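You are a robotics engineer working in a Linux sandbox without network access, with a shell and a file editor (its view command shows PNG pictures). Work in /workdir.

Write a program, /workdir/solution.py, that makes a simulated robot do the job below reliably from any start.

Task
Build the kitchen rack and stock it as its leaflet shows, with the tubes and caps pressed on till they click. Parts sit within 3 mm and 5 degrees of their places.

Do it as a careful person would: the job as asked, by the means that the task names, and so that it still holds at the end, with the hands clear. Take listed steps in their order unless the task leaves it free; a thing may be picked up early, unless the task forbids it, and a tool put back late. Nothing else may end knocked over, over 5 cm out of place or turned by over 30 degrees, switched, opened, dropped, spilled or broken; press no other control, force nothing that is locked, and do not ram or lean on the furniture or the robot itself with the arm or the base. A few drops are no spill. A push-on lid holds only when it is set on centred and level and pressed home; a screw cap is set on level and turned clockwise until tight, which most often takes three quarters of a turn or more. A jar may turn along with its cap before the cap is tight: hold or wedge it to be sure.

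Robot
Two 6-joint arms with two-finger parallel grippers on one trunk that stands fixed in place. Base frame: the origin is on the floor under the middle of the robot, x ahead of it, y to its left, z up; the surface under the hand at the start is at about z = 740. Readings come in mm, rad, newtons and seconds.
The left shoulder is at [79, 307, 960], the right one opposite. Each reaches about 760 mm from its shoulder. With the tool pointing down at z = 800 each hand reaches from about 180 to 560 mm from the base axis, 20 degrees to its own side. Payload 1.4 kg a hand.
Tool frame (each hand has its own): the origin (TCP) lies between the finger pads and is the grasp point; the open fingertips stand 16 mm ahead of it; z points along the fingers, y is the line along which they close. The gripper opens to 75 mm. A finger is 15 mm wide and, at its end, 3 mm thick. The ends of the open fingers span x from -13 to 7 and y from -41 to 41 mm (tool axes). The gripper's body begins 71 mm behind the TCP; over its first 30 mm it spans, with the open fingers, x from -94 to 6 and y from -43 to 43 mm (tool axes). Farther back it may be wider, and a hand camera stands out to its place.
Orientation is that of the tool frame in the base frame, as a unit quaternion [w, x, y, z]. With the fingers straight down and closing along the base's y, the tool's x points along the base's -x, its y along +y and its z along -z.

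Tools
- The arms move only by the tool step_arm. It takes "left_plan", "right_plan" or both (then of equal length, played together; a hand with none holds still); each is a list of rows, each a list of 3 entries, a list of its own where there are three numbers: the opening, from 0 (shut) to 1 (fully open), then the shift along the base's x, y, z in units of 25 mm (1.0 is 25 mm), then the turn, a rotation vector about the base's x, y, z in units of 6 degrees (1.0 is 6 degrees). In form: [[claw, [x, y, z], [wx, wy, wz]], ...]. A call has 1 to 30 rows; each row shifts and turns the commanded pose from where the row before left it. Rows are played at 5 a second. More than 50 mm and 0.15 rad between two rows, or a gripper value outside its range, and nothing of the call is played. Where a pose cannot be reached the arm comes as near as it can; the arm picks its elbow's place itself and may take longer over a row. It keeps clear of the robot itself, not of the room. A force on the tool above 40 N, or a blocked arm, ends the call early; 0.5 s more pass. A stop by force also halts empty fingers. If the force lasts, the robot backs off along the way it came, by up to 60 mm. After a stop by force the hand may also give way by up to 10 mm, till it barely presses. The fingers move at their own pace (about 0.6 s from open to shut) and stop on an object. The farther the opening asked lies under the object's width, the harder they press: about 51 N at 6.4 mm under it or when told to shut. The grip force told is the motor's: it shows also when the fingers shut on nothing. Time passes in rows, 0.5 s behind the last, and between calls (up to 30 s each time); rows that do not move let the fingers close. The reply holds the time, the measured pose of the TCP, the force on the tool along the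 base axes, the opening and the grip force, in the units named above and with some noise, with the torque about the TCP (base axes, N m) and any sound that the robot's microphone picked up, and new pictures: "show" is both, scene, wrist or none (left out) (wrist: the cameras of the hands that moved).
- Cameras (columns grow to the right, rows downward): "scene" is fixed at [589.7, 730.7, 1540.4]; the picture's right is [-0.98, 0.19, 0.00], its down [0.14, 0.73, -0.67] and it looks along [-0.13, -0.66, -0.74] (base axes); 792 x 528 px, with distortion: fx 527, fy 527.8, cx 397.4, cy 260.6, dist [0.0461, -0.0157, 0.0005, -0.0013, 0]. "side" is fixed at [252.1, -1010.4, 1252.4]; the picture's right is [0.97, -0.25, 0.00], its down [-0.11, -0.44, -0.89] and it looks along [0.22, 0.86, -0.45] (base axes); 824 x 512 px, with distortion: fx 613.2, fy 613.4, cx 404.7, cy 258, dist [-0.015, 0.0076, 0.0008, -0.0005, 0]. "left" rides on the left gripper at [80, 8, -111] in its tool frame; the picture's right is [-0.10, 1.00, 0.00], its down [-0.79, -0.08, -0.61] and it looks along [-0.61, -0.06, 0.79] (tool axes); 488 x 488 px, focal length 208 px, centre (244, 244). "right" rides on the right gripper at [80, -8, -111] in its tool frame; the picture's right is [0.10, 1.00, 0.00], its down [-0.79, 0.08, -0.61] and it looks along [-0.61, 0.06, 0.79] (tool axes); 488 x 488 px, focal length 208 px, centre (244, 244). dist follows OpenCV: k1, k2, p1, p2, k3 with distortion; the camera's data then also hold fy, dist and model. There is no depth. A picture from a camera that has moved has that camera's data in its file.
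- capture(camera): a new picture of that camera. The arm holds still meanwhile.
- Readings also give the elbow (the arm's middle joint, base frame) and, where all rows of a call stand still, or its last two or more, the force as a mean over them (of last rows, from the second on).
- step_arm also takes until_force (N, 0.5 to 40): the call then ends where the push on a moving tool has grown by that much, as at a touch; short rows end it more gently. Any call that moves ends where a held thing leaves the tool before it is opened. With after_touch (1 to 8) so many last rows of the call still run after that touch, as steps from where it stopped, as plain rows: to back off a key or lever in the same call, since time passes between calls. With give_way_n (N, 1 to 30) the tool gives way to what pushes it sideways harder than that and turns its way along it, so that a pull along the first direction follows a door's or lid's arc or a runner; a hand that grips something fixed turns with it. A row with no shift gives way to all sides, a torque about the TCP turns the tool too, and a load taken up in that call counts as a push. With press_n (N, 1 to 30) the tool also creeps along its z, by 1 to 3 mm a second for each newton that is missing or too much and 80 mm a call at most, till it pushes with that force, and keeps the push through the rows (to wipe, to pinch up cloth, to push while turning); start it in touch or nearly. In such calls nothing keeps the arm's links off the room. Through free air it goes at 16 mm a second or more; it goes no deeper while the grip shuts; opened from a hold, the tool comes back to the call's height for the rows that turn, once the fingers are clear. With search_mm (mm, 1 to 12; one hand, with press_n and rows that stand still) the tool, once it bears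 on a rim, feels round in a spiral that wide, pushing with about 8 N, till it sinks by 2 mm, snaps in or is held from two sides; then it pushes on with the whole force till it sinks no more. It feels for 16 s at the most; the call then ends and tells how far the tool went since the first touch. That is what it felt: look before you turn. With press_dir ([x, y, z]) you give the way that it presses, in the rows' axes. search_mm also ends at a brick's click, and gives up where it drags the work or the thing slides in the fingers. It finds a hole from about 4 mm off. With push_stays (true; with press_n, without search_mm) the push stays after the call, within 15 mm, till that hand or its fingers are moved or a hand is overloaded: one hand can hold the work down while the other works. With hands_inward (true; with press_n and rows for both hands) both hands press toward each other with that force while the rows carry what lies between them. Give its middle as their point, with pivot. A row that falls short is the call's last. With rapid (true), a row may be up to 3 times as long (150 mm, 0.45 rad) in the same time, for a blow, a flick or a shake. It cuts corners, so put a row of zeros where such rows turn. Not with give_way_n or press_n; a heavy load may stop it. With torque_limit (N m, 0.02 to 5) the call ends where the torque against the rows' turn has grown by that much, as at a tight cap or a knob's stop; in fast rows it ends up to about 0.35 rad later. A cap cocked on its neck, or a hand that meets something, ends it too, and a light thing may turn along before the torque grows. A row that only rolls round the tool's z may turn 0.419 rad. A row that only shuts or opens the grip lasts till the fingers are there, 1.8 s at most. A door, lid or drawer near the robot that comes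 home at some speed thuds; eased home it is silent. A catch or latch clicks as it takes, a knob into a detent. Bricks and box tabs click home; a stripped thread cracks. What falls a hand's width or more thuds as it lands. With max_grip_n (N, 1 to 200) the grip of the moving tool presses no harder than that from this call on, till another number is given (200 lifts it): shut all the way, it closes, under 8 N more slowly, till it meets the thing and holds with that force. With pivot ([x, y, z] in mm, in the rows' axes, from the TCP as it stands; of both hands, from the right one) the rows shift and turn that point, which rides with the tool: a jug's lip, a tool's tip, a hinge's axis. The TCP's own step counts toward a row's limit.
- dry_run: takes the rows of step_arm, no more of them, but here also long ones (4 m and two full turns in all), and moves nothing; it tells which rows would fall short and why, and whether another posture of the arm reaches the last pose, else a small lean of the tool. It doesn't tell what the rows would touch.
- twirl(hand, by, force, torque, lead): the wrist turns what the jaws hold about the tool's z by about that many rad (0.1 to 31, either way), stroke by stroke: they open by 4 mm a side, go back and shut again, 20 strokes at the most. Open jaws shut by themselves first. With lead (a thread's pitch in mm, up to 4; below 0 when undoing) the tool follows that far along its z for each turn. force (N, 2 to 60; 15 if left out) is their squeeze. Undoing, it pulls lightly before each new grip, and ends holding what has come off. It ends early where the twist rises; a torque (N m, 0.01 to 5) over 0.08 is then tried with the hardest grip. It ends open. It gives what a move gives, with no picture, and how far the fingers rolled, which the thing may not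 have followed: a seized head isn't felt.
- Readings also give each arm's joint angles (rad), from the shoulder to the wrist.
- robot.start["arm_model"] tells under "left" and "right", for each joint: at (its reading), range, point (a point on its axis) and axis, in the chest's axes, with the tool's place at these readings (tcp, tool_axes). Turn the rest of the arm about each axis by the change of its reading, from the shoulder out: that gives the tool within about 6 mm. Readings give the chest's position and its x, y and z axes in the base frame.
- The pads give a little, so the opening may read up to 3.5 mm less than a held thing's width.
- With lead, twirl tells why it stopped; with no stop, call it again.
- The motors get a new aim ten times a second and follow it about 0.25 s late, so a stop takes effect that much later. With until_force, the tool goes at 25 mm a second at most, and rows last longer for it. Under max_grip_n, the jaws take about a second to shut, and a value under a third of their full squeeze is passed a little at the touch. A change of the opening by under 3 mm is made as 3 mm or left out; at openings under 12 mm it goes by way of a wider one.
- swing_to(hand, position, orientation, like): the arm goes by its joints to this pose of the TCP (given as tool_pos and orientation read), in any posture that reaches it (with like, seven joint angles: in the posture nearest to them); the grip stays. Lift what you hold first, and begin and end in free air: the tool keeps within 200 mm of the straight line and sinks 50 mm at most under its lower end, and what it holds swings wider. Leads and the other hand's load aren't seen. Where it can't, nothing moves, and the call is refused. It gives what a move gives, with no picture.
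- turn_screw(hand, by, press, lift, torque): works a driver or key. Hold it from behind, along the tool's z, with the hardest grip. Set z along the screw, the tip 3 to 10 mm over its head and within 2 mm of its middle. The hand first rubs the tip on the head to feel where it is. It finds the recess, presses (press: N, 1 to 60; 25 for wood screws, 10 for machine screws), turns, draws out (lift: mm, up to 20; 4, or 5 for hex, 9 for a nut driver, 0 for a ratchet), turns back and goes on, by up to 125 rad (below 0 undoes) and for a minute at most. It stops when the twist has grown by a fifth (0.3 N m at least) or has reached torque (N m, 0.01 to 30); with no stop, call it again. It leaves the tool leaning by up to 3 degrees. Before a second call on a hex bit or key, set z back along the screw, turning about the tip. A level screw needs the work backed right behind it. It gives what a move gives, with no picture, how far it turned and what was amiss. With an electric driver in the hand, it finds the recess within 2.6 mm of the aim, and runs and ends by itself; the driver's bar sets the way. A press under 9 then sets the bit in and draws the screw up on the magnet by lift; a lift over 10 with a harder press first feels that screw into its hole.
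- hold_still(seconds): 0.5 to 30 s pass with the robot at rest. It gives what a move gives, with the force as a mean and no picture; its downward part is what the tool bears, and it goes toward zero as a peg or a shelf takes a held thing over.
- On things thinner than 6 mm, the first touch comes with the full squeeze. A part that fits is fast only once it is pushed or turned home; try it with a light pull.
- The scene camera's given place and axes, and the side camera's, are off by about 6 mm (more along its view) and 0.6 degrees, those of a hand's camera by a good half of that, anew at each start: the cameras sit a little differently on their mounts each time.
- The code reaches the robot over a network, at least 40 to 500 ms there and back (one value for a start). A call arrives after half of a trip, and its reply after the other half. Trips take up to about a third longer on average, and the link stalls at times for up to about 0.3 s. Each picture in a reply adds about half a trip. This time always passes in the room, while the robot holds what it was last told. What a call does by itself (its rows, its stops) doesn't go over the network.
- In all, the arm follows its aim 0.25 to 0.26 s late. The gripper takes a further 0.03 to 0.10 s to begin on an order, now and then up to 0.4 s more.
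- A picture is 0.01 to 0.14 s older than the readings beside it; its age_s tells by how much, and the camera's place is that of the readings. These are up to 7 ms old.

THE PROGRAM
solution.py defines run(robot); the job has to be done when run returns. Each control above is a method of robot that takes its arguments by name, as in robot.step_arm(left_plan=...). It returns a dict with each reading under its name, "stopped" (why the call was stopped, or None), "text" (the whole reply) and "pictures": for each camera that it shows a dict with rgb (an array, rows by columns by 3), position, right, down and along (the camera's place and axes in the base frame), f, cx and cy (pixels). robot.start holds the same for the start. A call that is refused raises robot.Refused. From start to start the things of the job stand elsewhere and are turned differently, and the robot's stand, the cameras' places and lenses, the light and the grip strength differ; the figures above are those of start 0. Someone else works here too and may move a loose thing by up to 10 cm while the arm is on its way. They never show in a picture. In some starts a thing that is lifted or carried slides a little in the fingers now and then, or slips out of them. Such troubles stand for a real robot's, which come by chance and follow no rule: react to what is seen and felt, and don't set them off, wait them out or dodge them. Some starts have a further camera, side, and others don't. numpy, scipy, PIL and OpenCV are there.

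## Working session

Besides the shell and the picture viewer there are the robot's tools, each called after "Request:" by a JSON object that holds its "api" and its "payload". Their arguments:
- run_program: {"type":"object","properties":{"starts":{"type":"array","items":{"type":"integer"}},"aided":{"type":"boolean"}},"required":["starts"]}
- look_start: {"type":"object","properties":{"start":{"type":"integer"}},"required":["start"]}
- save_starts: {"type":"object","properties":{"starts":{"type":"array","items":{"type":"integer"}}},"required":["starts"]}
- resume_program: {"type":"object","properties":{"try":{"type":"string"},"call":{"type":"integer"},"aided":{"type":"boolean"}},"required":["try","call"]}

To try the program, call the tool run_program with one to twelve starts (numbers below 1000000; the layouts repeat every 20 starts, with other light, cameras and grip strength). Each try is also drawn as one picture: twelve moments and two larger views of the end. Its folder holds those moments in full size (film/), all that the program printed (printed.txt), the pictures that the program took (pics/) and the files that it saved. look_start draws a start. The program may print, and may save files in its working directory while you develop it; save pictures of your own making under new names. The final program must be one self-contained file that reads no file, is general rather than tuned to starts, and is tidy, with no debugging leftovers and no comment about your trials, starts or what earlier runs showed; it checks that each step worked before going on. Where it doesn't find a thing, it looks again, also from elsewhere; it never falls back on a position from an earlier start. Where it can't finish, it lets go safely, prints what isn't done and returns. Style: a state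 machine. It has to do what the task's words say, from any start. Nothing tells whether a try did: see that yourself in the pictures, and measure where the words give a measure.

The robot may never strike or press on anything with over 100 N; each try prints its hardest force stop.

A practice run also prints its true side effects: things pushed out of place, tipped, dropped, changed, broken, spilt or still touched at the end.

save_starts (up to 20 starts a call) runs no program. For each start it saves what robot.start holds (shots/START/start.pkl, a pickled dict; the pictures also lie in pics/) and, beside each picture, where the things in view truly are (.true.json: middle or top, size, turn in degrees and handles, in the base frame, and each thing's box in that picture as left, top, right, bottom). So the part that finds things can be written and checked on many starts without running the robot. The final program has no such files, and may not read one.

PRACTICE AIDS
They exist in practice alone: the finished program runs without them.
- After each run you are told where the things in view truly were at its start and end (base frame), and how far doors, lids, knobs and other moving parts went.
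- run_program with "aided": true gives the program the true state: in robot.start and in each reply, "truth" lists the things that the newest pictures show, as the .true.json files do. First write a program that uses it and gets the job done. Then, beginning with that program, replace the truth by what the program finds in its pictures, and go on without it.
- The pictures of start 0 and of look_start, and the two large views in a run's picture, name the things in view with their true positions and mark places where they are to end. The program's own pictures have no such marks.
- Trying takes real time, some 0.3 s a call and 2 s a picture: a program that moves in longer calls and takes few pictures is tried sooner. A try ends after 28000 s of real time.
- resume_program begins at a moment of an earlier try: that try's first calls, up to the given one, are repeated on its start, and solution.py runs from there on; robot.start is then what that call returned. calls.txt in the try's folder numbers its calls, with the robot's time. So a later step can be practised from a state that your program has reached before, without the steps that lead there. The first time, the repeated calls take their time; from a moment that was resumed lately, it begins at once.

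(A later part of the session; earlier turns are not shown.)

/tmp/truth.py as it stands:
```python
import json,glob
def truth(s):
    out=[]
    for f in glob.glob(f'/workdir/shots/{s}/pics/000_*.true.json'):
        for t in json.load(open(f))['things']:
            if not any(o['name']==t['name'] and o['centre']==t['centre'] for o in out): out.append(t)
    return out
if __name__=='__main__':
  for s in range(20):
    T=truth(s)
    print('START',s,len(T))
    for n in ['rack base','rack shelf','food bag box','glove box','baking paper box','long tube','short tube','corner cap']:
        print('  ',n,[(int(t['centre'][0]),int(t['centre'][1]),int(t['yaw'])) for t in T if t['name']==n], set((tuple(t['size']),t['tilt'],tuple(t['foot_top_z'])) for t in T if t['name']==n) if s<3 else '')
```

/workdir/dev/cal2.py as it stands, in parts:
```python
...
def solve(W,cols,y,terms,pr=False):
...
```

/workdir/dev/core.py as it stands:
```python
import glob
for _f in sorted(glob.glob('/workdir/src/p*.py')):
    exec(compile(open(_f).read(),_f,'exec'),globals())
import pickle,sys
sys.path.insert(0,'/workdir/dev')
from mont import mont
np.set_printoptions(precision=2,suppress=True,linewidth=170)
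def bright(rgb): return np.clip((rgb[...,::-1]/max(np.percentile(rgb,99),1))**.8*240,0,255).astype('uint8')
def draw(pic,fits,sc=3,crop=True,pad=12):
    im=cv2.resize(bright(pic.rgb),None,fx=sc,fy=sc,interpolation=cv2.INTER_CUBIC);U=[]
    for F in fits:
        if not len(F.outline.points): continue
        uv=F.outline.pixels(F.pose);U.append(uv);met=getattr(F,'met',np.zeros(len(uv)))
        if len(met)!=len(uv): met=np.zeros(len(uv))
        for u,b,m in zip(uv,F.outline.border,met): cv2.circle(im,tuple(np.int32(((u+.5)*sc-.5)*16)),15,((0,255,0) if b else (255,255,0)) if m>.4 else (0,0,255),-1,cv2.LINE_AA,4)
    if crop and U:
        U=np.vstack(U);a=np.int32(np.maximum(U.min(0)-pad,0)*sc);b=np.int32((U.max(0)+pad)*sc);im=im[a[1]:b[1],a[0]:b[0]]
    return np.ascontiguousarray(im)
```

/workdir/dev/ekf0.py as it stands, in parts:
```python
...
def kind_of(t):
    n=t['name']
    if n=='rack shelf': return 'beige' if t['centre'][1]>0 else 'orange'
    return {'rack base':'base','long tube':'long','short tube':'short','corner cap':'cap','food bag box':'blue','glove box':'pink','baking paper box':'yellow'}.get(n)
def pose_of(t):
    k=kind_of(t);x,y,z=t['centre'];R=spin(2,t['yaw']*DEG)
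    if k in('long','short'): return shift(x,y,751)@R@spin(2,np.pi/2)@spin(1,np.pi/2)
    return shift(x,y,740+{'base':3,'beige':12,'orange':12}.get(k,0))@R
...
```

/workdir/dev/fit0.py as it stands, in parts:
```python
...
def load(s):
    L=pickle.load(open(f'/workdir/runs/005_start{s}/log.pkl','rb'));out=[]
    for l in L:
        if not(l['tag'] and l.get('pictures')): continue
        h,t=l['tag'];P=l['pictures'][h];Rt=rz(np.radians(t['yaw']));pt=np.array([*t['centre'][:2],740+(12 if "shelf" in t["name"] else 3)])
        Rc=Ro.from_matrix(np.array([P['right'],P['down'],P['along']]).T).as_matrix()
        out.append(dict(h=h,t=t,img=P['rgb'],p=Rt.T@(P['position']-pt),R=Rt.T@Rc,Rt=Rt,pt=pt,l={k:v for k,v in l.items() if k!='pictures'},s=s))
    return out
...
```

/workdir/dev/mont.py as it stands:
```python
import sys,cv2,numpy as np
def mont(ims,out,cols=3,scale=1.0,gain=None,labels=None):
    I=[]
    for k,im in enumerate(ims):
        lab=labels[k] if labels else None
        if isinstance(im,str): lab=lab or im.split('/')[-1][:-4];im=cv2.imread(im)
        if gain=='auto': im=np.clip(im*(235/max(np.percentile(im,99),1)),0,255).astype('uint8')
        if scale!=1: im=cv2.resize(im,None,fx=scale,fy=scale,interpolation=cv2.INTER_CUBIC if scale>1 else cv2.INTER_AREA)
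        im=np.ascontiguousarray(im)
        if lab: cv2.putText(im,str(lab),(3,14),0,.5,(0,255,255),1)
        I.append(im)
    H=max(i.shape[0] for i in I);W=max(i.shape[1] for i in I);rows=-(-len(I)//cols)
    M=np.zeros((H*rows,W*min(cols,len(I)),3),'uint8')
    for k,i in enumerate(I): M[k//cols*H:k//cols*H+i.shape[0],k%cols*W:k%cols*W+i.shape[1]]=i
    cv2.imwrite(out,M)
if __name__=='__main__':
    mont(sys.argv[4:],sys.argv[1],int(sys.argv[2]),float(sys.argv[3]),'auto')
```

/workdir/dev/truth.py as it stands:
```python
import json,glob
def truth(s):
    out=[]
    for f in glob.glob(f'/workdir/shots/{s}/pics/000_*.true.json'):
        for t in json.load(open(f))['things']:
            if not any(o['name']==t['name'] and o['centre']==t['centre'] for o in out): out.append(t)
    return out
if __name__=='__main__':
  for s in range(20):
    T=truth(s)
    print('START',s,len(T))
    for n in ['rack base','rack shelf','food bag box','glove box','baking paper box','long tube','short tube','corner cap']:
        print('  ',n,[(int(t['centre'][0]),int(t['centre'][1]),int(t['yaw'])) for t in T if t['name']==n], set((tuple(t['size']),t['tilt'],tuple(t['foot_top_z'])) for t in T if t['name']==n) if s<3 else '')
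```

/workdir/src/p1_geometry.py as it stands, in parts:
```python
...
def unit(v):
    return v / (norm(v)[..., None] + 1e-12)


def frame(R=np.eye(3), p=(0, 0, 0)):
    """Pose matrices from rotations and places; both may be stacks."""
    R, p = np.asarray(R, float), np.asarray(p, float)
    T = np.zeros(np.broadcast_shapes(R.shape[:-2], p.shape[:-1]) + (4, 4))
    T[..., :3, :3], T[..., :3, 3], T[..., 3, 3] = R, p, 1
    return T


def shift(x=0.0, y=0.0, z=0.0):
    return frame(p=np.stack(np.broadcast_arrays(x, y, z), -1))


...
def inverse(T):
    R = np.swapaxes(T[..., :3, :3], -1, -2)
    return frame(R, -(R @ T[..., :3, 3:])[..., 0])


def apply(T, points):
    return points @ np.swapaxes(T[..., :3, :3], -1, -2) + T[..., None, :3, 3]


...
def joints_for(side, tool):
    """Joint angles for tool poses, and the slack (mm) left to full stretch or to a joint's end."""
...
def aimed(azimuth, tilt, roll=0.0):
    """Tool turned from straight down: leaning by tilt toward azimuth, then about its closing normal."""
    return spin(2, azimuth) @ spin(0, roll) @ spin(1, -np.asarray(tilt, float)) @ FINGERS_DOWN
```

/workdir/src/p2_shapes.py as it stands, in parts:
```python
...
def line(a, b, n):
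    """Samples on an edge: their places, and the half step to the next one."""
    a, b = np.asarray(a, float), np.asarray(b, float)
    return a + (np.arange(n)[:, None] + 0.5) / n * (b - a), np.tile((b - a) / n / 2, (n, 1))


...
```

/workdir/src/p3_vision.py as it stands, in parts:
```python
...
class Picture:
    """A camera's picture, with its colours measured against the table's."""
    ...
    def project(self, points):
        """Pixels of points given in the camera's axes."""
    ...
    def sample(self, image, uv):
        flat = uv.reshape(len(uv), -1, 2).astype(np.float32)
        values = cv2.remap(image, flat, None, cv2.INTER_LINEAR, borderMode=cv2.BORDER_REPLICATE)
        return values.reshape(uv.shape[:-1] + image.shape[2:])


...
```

```bash
cd /workdir/dev; cat > reach0.py <<'E'
from ekf0 import *
def best(T,half,z,rhos,alphas=(0,),offs=(0,),th=np.arange(-75,76,5)*DEG):
    # T: box pose ; returns best slack per (rho)
    out=[]
    for rho in rhos:
        b=(-999,)
        for side in (1,-1):
            for flip in (0,np.pi):
              for al in alphas:
                for off in offs:
                  for sr in (1,-1):
                    P=T@shift(off,0,z)@aimed(flip+al*DEG,th[th>-30*DEG],sr*rho*DEG)
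                    q,s=joints_for(side,P);i=s.argmax()
                    if s[i]>b[0]: b=(int(s[i]),'LR'[side<0],int(round(th[th>-30*DEG][i]/DEG)))
        out.append(b)
    return out
for s in range(20):
    T={kind_of(t):t for t in truth(s)};B=pose_of(T['base']);f=lambda k:(int(T[k]['centre'][0]),int(T[k]['centre'][1]),int(T[k]['yaw']))
    print(s,'base',f('base'),'yel',f('yellow'),'beige',f('beige'),'orange',f('orange'),'blue',f('blue'),'pink',f('pink'))
    print('    pick yellow',best(pose_of(T['yellow']),0,28,(0,15,30)),'end',best(pose_of(T['yellow']),0,28,(0,15,30),(-15,0,15),(-70,70)))
    print('    place blue',best(B,0,40,(0,10)),'pink',best(B,0,133,(0,10)),'yellow',best(B,0,215,(0,10,20)))
E
python3 reach0.py
```

```text
0 base (535, -65, -98) yel (689, -55, -92) beige (652, 285, -95) orange (721, -418, -113) blue (495, 255, -75) pink (453, -313, -97)
    pick yellow [(-54, 'R', 75), (-23, 'R', 75), (12, 'R', 50)] end [(7, 'R', 75), (31, 'R', 75), (55, 'R', 60)]
    place blue [(105, 'R', 65), (131, 'R', 60)] pink [(103, 'R', 65), (120, 'R', 60)] yellow [(90, 'R', 70), (104, 'R', 65), (127, 'R', 65)]
1 base (551, 110, -90) yel (696, 157, -88) beige (657, 457, -88) orange (675, -260, 120) blue (485, 389, -86) pink (477, -179, 110)
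    pick yellow [(-87, 'L', 65), (-33, 'L', 45), (19, 'L', 35)] end [(-5, 'L', 75), (17, 'L', 75), (49, 'L', 50)]
    place blue [(62, 'L', 70), (90, 'L', 60)] pink [(54, 'L', 70), (80, 'L', 65)] yellow [(39, 'L', 75), (60, 'L', 70), (87, 'L', 65)]
2 base (558, 62, -89) yel (693, 71, -93) beige (772, 413, 20) orange (773, -294, -2) blue (541, 390, -85) pink (519, -259, 125)
    pick yellow [(-70, 'R', 75), (-47, 'R', 75), (1, 'L', 40)] end [(-7, 'R', 75), (11, 'R', 75), (36, 'L', 55)]
    place blue [(67, 'L', 70), (89, 'L', 65)] pink [(61, 'L', 70), (81, 'L', 65)] yellow [(53, 'L', 75), (66, 'L', 70), (87, 'L', 70)]
3 base (614, 82, 87) yel (760, -30, -89) beige (702, 365, -95) orange (563, -223, -84) blue (563, 321, -90) pink (365, -400, -8)
    pick yellow [(-134, 'L', 75), (-107, 'L', 75), (-68, 'R', 50)] end [(-72, 'L', 75), (-50, 'L', 75), (-26, 'R', 60)]
    place blue [(2, 'R', 75), (17, 'R', 75)] pink [(4, 'R', 75), (19, 'R', 75)] yellow [(-8, 'R', 75), (7, 'R', 75), (23, 'R', 75)]
4 base (551, -40, -90) yel (686, -150, -92) beige (666, 254, -92) orange (649, -392, -82) blue (504, 200, -93) pink (378, -494, 50)
    pick yellow [(-75, 'R', 70), (-23, 'R', 50), (28, 'R', 40)] end [(4, 'R', 75), (26, 'R', 75), (59, 'R', 50)]
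    place blue [(70, 'R', 70), (91, 'R', 65)] pink [(66, 'L', 75), (84, 'R', 70)] yellow [(57, 'R', 75), (69, 'R', 70), (91, 'R', 70)]
5 base (542, 154, -84) yel (701, 143, -89) beige (619, 462, -73) orange (745, -270, -89) blue (361, 519, -73) pink (516, -83, -99)
    pick yellow [(-94, 'L', 65), (-41, 'L', 45), (11, 'L', 40)] end [(-12, 'L', 75), (9, 'L', 75), (42, 'L', 50)]
    place blue [(85, 'L', 60), (116, 'L', 55)] pink [(77, 'L', 65), (105, 'L', 60)] yellow [(59, 'L', 70), (82, 'L', 65), (109, 'L', 60)]
6 base (551, 110, -90) yel (693, 70, -92) beige (668, 392, -90) orange (753, -274, 99) blue (518, 430, 73) pink (360, 80, 43)
    pick yellow [(-72, 'R', 75), (-45, 'L', 55), (3, 'L', 45)] end [(-10, 'R', 75), (9, 'L', 75), (39, 'L', 55)]
    place blue [(62, 'L', 70), (90, 'L', 60)] pink [(54, 'L', 70), (80, 'L', 65)] yellow [(39, 'L', 75), (60, 'L', 70), (87, 'L', 65)]
7 base (569, 89, -90) yel (707, 175, -92) beige (616, 491, 157) orange (678, -292, 68) blue (296, 281, 84) pink (521, -165, -90)
    pick yellow [(-113, 'L', 40), (-53, 'L', 30), (5, 'L', 30)] end [(-24, 'L', 75), (0, 'L', 75), (27, 'L', 60)]
    place blue [(50, 'L', 75), (74, 'L', 65)] pink [(48, 'L', 75), (69, 'L', 70)] yellow [(29, 'L', 75), (54, 'L', 75), (75, 'L', 70)]
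8 base (522, 2, -88) yel (668, 132, 75) beige (767, 319, 0) orange (682, -367, 91) blue (460, 177, 176) pink (490, -200, -24)
    pick yellow [(-38, 'R', 75), (-22, 'R', 75), (28, 'L', 15)] end [(32, 'R', 75), (45, 'R', 75), (54, 'R', 75)]
    place blue [(95, 'L', 65), (119, 'L', 65)] pink [(92, 'L', 70), (112, 'L', 65)] yellow [(79, 'L', 75), (100, 'L', 70), (114, 'L', 65)]
9 base (551, 110, -90) yel (689, 132, 100) beige (688, 509, -10) orange (662, -160, -87) blue (487, 489, -85) pink (333, 38, -2)
    pick yellow [(-23, 'L', 75), (5, 'L', 75), (39, 'L', 55)] end [(36, 'L', 75), (59, 'L', 75), (83, 'L', 65)]
    place blue [(62, 'L', 70), (90, 'L', 60)] pink [(54, 'L', 70), (80, 'L', 65)] yellow [(39, 'L', 75), (60, 'L', 70), (87, 'L', 65)]
10 base (534, 130, -89) yel (691, 110, -77) beige (660, 418, -92) orange (745, -266, 82) blue (510, 507, -72) pink (261, -85, -71)
    pick yellow [(-10, 'L', 75), (14, 'L', 75), (41, 'L', 60)] end [(49, 'L', 75), (70, 'L', 75), (90, 'L', 65)]
    place blue [(78, 'L', 65), (109, 'L', 55)] pink [(67, 'L', 65), (96, 'L', 60)] yellow [(48, 'L', 70), (73, 'L', 65), (102, 'L', 60)]
11 base (551, 110, -90) yel (684, 74, -89) beige (734, 478, -160) orange (767, -222, -172) blue (480, 400, 157) pink (595, -183, -90)
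    pick yellow [(-57, 'L', 75), (-23, 'L', 75), (18, 'L', 50)] end [(6, 'L', 75), (31, 'L', 75), (58, 'L', 60)]
    place blue [(62, 'L', 70), (90, 'L', 60)] pink [(54, 'L', 70), (80, 'L', 65)] yellow [(39, 'L', 75), (60, 'L', 70), (87, 'L', 65)]
12 base (557, 42, -93) yel (696, 16, -87) beige (769, 348, 176) orange (753, -378, -95) blue (561, 413, -63) pink (629, -166, -30)
    pick yellow [(-57, 'L', 75), (-30, 'L', 75), (0, 'L', 60)] end [(3, 'L', 75), (25, 'L', 75), (47, 'L', 65)]
    place blue [(69, 'R', 75), (84, 'R', 75)] pink [(70, 'R', 75), (86, 'R', 75)] yellow [(55, 'R', 75), (72, 'R', 75), (88, 'R', 75)]
13 base (560, 78, -93) yel (699, 141, -94) beige (717, 480, 139) orange (760, -280, 82) blue (497, 425, -106) pink (496, -190, -89)
    pick yellow [(-96, 'R', 75), (-50, 'L', 35), (6, 'L', 30)] end [(-21, 'L', 75), (3, 'L', 75), (29, 'L', 60)]
    place blue [(54, 'R', 75), (70, 'L', 65)] pink [(56, 'R', 75), (71, 'R', 75)] yellow [(42, 'R', 75), (57, 'R', 75), (73, 'R', 75)]
14 base (551, -40, -90) yel (712, -98, -87) beige (656, 301, -90) orange (623, -365, -96) blue (352, 428, -6) pink (398, -142, 72)
    pick yellow [(-96, 'L', 75), (-65, 'R', 45), (-11, 'R', 35)] end [(-32, 'L', 75), (-13, 'L', 75), (18, 'R', 50)]
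    place blue [(70, 'R', 70), (91, 'R', 65)] pink [(66, 'L', 75), (84, 'R', 70)] yellow [(57, 'R', 75), (69, 'R', 70), (91, 'R', 70)]
15 base (551, -40, -90) yel (691, -95, -92) beige (686, 338, -70) orange (788, -370, 8) blue (435, 382, 48) pink (523, -231, 15)
    pick yellow [(-62, 'R', 75), (-27, 'R', 75), (17, 'R', 45)] end [(1, 'R', 75), (27, 'R', 75), (56, 'R', 60)]
    place blue [(70, 'R', 70), (91, 'R', 65)] pink [(66, 'L', 75), (84, 'R', 70)] yellow [(57, 'R', 75), (69, 'R', 70), (91, 'R', 70)]
16 base (546, 22, -87) yel (684, -7, -85) beige (685, 382, -116) orange (738, -385, -4) blue (507, 313, -80) pink (498, -411, -180)
    pick yellow [(-40, 'L', 75), (-16, 'L', 75), (8, 'L', 60)] end [(21, 'L', 75), (41, 'L', 75), (59, 'L', 65)]
    place blue [(87, 'L', 70), (103, 'L', 65)] pink [(82, 'L', 70), (98, 'L', 70)] yellow [(74, 'L', 75), (84, 'L', 70), (106, 'L', 70)]
17 base (571, 113, -89) yel (700, 109, -88) beige (695, 497, 6) orange (715, -203, -113) blue (493, 370, -95) pink (534, -247, 90)
    pick yellow [(-75, 'L', 75), (-37, 'L', 60), (10, 'L', 45)] end [(-9, 'L', 75), (17, 'L', 75), (47, 'L', 55)]
    place blue [(48, 'L', 75), (74, 'L', 65)] pink [(44, 'L', 75), (67, 'L', 70)] yellow [(25, 'L', 75), (51, 'L', 75), (73, 'L', 70)]
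18 base (561, -42, -90) yel (693, -25, -89) beige (660, 286, -94) orange (689, -443, 10) blue (477, 369, 102) pink (429, -295, -107)
    pick yellow [(-66, 'L', 75), (-40, 'L', 75), (-4, 'R', 50)] end [(-5, 'L', 75), (15, 'L', 75), (38, 'R', 60)]
    place blue [(60, 'R', 70), (83, 'R', 70)] pink [(60, 'R', 75), (79, 'R', 70)] yellow [(47, 'R', 75), (66, 'R', 75), (84, 'R', 70)]
19 base (550, 193, -85) yel (709, 182, -87) beige (657, 464, -88) orange (711, -222, -157) blue (521, 464, -88) pink (501, -206, 68)
    pick yellow [(-100, 'L', 55), (-44, 'L', 45), (9, 'L', 35)] end [(-15, 'L', 75), (7, 'L', 75), (37, 'L', 50)]
    place blue [(63, 'L', 60), (99, 'L', 50)] pink [(52, 'L', 70), (84, 'L', 60)] yellow [(31, 'L', 75), (59, 'L', 70), (90, 'L', 60)]
```

```bash
cd /workdir/dev; cat > reach1.py <<'E'
from ekf0 import *
for s in range(20):
    o={}
    for t in truth(s):
        k=kind_of(t)
        if k in('cap','long','short'):
            x,y,_=t['centre'];sd=1 if y>0 else -1;r=np.hypot(x-60,y-300*sd);az=np.arctan2(y-300*sd,x-60)
            o.setdefault(k,[]).append((int(r),int(x),int(y))+((int((t['yaw']+90-np.degrees(az)+90)%180-90),) if k!='cap' else ()))
    print(s,' '.join(f'{k}:{sorted(v)[::-1][:3]}' for k,v in sorted(o.items())))
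E
python3 reach1.py
```

```text
0 cap:[(477, 499, 111), (423, 407, -58), (292, 301, -134)] long:[(643, 674, 107, -14), (385, 362, 61, -58), (304, 335, 169, 9)] short:[(489, 545, -366, -39), (358, 358, -499, -60), (254, 282, -424, 47)]
1 cap:[(416, 385, -39), (355, 395, 420), (339, 399, 294)] long:[(538, 536, 551, 81), (390, 372, 534, 86), (318, 341, 151, 42)] short:[(429, 488, 260, -72), (394, 318, -1, -81), (323, 348, -152, 7)]
2 cap:[(640, 692, 195), (616, 649, -118), (310, 332, 151)] long:[(562, 619, 235, -30), (423, 477, 227, 8), (290, 350, 304, -37)] short:[(461, 428, 21, 1), (428, 430, -83, -60), (197, 244, -227, -18)]
3 cap:[(431, 491, 281), (410, 463, 223), (267, 327, 316)] long:[(550, 576, 493, 64), (404, 458, 371, -3), (393, 423, 149, 2)] short:[(497, 461, 5, 7), (488, 497, -81, 88), (409, 366, 28, 15)]
4 cap:[(382, 429, 198), (351, 411, -298), (312, 325, -134)] long:[(444, 497, 379, -78), (402, 406, 94, 86), (341, 362, 141, -74)] short:[(464, 524, -284, 88), (433, 390, -19, -47), (408, 424, -115, 60)]
5 cap:[(692, 692, -17), (371, 383, 116), (228, 286, 336)] long:[(395, 332, 13, 21), (355, 410, 362, -23), (337, 388, 222, 72)] short:[(452, 432, -43, 18), (381, 356, -60, -10), (348, 377, -156, 19)]
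6 cap:[(382, 379, -89), (347, 406, 267), (337, 383, -203)] long:[(583, 559, 602, -18), (423, 483, 277, 4), (381, 409, 454, -62)] short:[(598, 599, -39, -10), (596, 624, -105, -52), (419, 448, -141, -81)]
7 cap:[(591, 651, 326), (331, 356, -151), (313, 373, -313)] long:[(489, 549, 318, 78), (386, 365, 538, -41), (353, 406, 229, -40)] short:[(439, 438, -75, -38), (396, 337, 16, 46), (256, 258, -137, -67)]
8 cap:[(506, 563, 243), (393, 445, 380), (382, 359, 61)] long:[(564, 619, 382, 39), (485, 516, 466, -80), (431, 491, 314, -31)] short:[(367, 366, -97, -19), (352, 412, -304, 32), (293, 304, 136, 14)]
9 cap:[(564, 620, 373), (512, 523, -81), (355, 303, -40)] long:[(323, 379, 355, 77), (255, 259, 140, -12), (194, 226, 402, -64)] short:[(394, 446, -218, -28), (362, 422, -298, -47), (304, 344, 190, 23)]
10 cap:[(614, 672, 248), (381, 360, 65), (292, 334, 197)] long:[(419, 479, 320, 56), (395, 380, 532, -64), (366, 406, 180, -55)] short:[(581, 590, -61, -79), (467, 446, -36, -53), (420, 480, -299, -7)]
11 cap:[(504, 509, -70), (467, 526, 262), (447, 402, 12)] long:[(563, 568, 543, 66), (384, 338, 565, 53), (347, 401, 234, 37)] short:[(441, 493, -213, 21), (420, 419, 81, 5), (326, 330, -117, 47)]
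12 cap:[(615, 672, 234), (356, 416, -281), (294, 328, 179)] long:[(525, 580, 225, -59), (433, 487, 225, -84), (360, 295, 27, -79)] short:[(446, 506, -312, 14), (414, 438, 131, -39), (378, 428, -390, 47)]
13 cap:[(685, 688, -24), (656, 716, 305), (403, 372, -44)] long:[(505, 565, 282, 25), (405, 462, 246, 23), (379, 384, 102, 22)] short:[(601, 633, -118, 89), (332, 333, -111, 9), (290, 338, 216, 17)]
14 cap:[(690, 716, 86), (427, 448, 120), (362, 422, 277)] long:[(480, 530, 201, -84), (432, 383, 12, 12), (372, 416, 191, 75)] short:[(578, 629, -195, 80), (410, 466, -362, 21), (406, 466, -282, 43)]
15 cap:[(531, 558, 115), (434, 453, 115), (329, 281, -55)] long:[(438, 484, 190, 74), (385, 402, 122, -57), (384, 335, 31, -58)] short:[(388, 404, -119, 77), (342, 399, -350, 22), (255, 261, -142, 0)]
16 cap:[(397, 391, -79), (390, 403, 113), (366, 425, 338)] long:[(643, 693, 186, 83), (305, 302, 114, 73), (293, 334, 404, 6)] short:[(398, 330, 7, -84), (357, 402, -196, -84), (237, 259, -170, 65)]
17 cap:[(536, 596, 328), (308, 362, 238), (217, 277, 287)] long:[(504, 504, 539, -19), (369, 420, 216, 43), (313, 329, 461, -48)] short:[(372, 372, -96, -22), (317, 369, -229, -61), (233, 293, -284, -6)]
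18 cap:[(562, 596, 129), (410, 442, -151), (387, 408, 130)] long:[(446, 489, 176, 64), (321, 264, 52, 78), (315, 323, 125, 55)] short:[(483, 532, -196, -12), (415, 405, -68, -19), (406, 419, -490, -28)]
19 cap:[(408, 420, 494), (390, 432, 420), (378, 438, 324)] long:[(346, 375, 156, -51), (322, 382, 276, -58), (311, 279, 521, -84)] short:[(452, 410, -13, -9), (360, 376, -127, 0), (296, 356, -307, -24)]
```

```bash
cd /workdir; python3 dev/mont.py /tmp/a.png 2 1.0 shots/9/pics/000_side.png shots/9/pics/000_scene.png shots/1/pics/000_side.png shots/3/pics/000_scene.png; python3 -c "
import pickle
for s,c in ((9,'side'),(9,'scene'),(1,'side'),(3,'scene')):
    d=pickle.load(open(f'shots/{s}/start.pkl','rb'));print({k:v for k,v in d['pictures'][c].items() if k!='rgb'},d['chest position'])"
```

```text
{'position': array([ 745.7, 1088.6, 1299.6]), 'right': array([-0.9146,  0.4043,  0.    ]), 'down': array([ 0.2102,  0.4755, -0.8543]), 'along': array([-0.3453, -0.7813, -0.5199]), 'f': 560.8, 'cx': 404.7, 'cy': 258.0, 'fy': 560.9, 'dist': array([-0.015 ,  0.0076,  0.0008, -0.0005,  0.    ]), 'model': 'radial', 'age_s': 0.08} [-0.0, -0.1, 960.0]
{'position': array([ -96. , 1200.6, 1755.3]), 'right': array([-0.8552, -0.5184,  0.    ]), 'down': array([-0.3275,  0.5402, -0.7752]), 'along': array([ 0.4018, -0.6629, -0.6317]), 'f': 706.8, 'cx': 397.4, 'cy': 260.6, 'fy': 707.7, 'dist': array([ 0.0461, -0.0157,  0.0005, -0.0013,  0.    ]), 'model': 'radial', 'age_s': 0.088} [-0.0, -0.1, 960.0]
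{'position': array([-197.5, 1310.6, 1165. ]), 'right': array([-0.8466, -0.5323,  0.    ]), 'down': array([-0.1269,  0.2018, -0.9712]), 'along': array([ 0.5169, -0.8222, -0.2383]), 'f': 683.3, 'cx': 404.7, 'cy': 258.0, 'fy': 683.5, 'dist': array([-0.015 ,  0.0076,  0.0008, -0.0005,  0.    ]), 'model': 'radial', 'age_s': 0.047} [-0.1, -0.0, 959.9]
{'position': array([  40.9, 1058.3, 1759.4]), 'right': array([-0.886 , -0.4638,  0.    ]), 'down': array([-0.3115,  0.595 , -0.7409]), 'along': array([ 0.3436, -0.6564, -0.6716]), 'f': 706.8, 'cx': 397.4, 'cy': 260.6, 'fy': 707.7, 'dist': array([ 0.0461, -0.0157,  0.0005, -0.0013,  0.    ]), 'model': 'radial', 'age_s': 0.107} [0.0, 0.0, 960.0]
```

View /tmp/a.png

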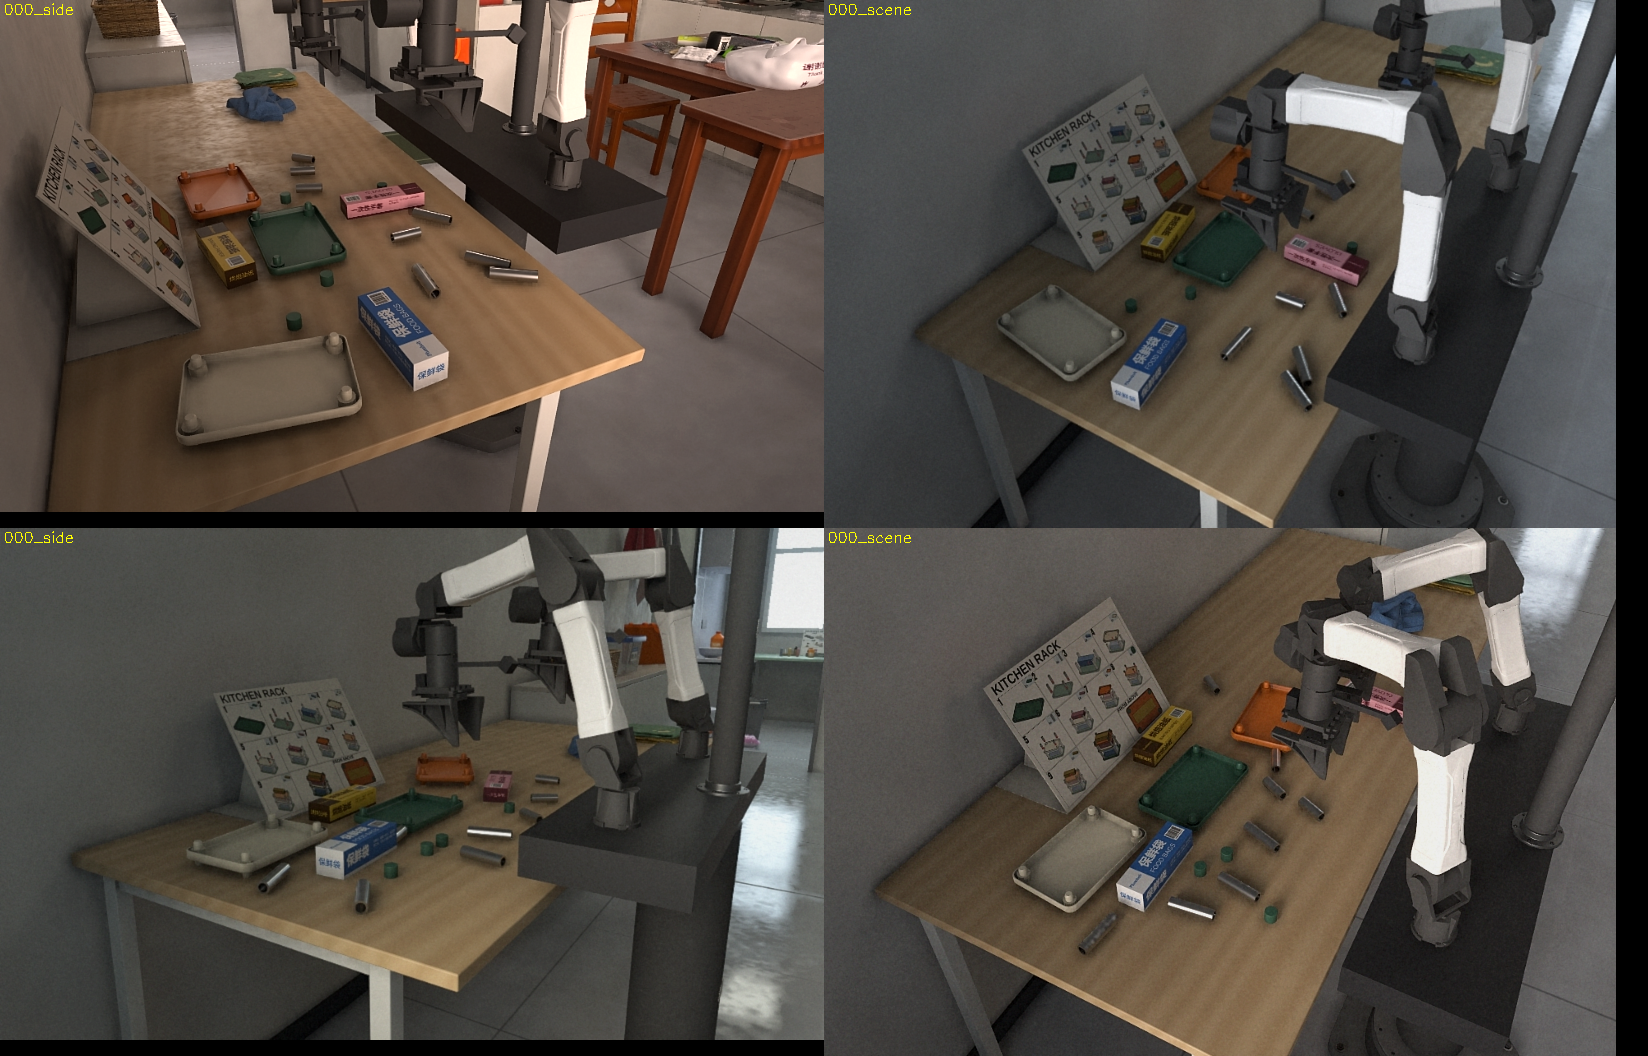

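```bash
cd /workdir/dev; cat > tri.py <<'E'
from core import *
def ray(p,uv):
    K=np.array([[p['f'],0,p['cx']-.5],[0,p.get('fy',p['f']),p['cy']-.5],[0,0,1]]);u=cv2.undistortPoints(np.array([[uv]],float),K,np.array(p.get('dist',np.zeros(5)),float))[0,0]
    return np.array(p['position']),unit(u[0]*p['right']+u[1]*p['down']+p['along'])
def tri(*rs):
    A=sum(np.eye(3)-np.outer(d,d) for o,d in rs);b=sum((np.eye(3)-np.outer(d,d))@o for o,d in rs);return np.linalg.solve(A,b)
def onz(r,z): return r[0]+r[1]*(z-r[0][2])/r[1][2]
if __name__=='__main__':
    P=pickle.load(open('/workdir/shots/9/start.pkl','rb'))['pictures']
    for n,a,b in [('plate top',(557,222),(504,376)),('plate bot',(557,253),(501,399)),('table',(644,349),(448,523)),('leaf bl',(199,326),(271,271)),('leaf tl',(37,197),(198,153)),('leaf tr',(60,109),(319,74))]:
        print(n,tri(ray(P['side'],a),ray(P['scene'],b)))
    print(onz(ray(P['scene'],(90,329)),740),onz(ray(P['scene'],(372,185)),740),onz(ray(P['side'],(376,96)),893))
    P=pickle.load(open('/workdir/shots/3/start.pkl','rb'))['pictures']
    print([onz(ray(P['scene'],u),740) for u in ((50,360),(241,284))],onz(ray(P['scene'],(516,436)),893))
    P=pickle.load(open('/workdir/shots/1/start.pkl','rb'))['pictures']
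    print([onz(ray(P['side'],u),740) for u in ((70,326),(458,446),(270,292))],onz(ray(P['side'],(520,313)),893))
    # top-down maps
    ims=[]
    for s in range(20):
        p=pickle.load(open(f'/workdir/shots/{s}/start.pkl','rb'))['pictures']['scene']
        class C: pose=frame(np.c_[p['right'],p['down'],p['along']],p['position'])
        pic=Picture(p,C);g=np.mgrid[1000:100:-4,800:-700:-4,740:741].astype(float)[...,0].transpose(1,2,0)
        im=bright(pic.sample(pic.rgb,pic.project(apply(inverse(C.pose),g)))).copy()
        for x in (200,750,800,900): cv2.line(im,(0,(1000-x)//4),(400,(1000-x)//4),(0,255,255),1)
        for y in (650,0): cv2.line(im,((800-y)//4,0),((800-y)//4,300),(0,255,255),1)
        ims.append(im)
    mont(ims,'/tmp/a.png',4,labels=[str(i) for i in range(20)])
E
python3 tri.py
```

```text
plate top [165.19 421.71 854.1 ]
plate bot [162.54 428.12 798.5 ]
table [148.12 641.53 738.  ]
leaf bl [759.34 323.96 751.95]
leaf tl [ 907.22  329.86 1005.81]
leaf tr [ 915.17 -101.61 1003.78]
[964.53 642.88 740.  ] [766.22 -96.43 740.  ] [ 210.56 -307.31  893.  ]
[array([1000.72,  599.51,  740.  ]), array([813.55, 276.19, 740.  ])] [160.12 463.48 893.  ]
[array([966.27, 625.68, 740.  ]), array([150.97, 631.94, 740.  ]), array([803.67, 264.1 , 740.  ])] [113.82 542.15 893.  ]
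```

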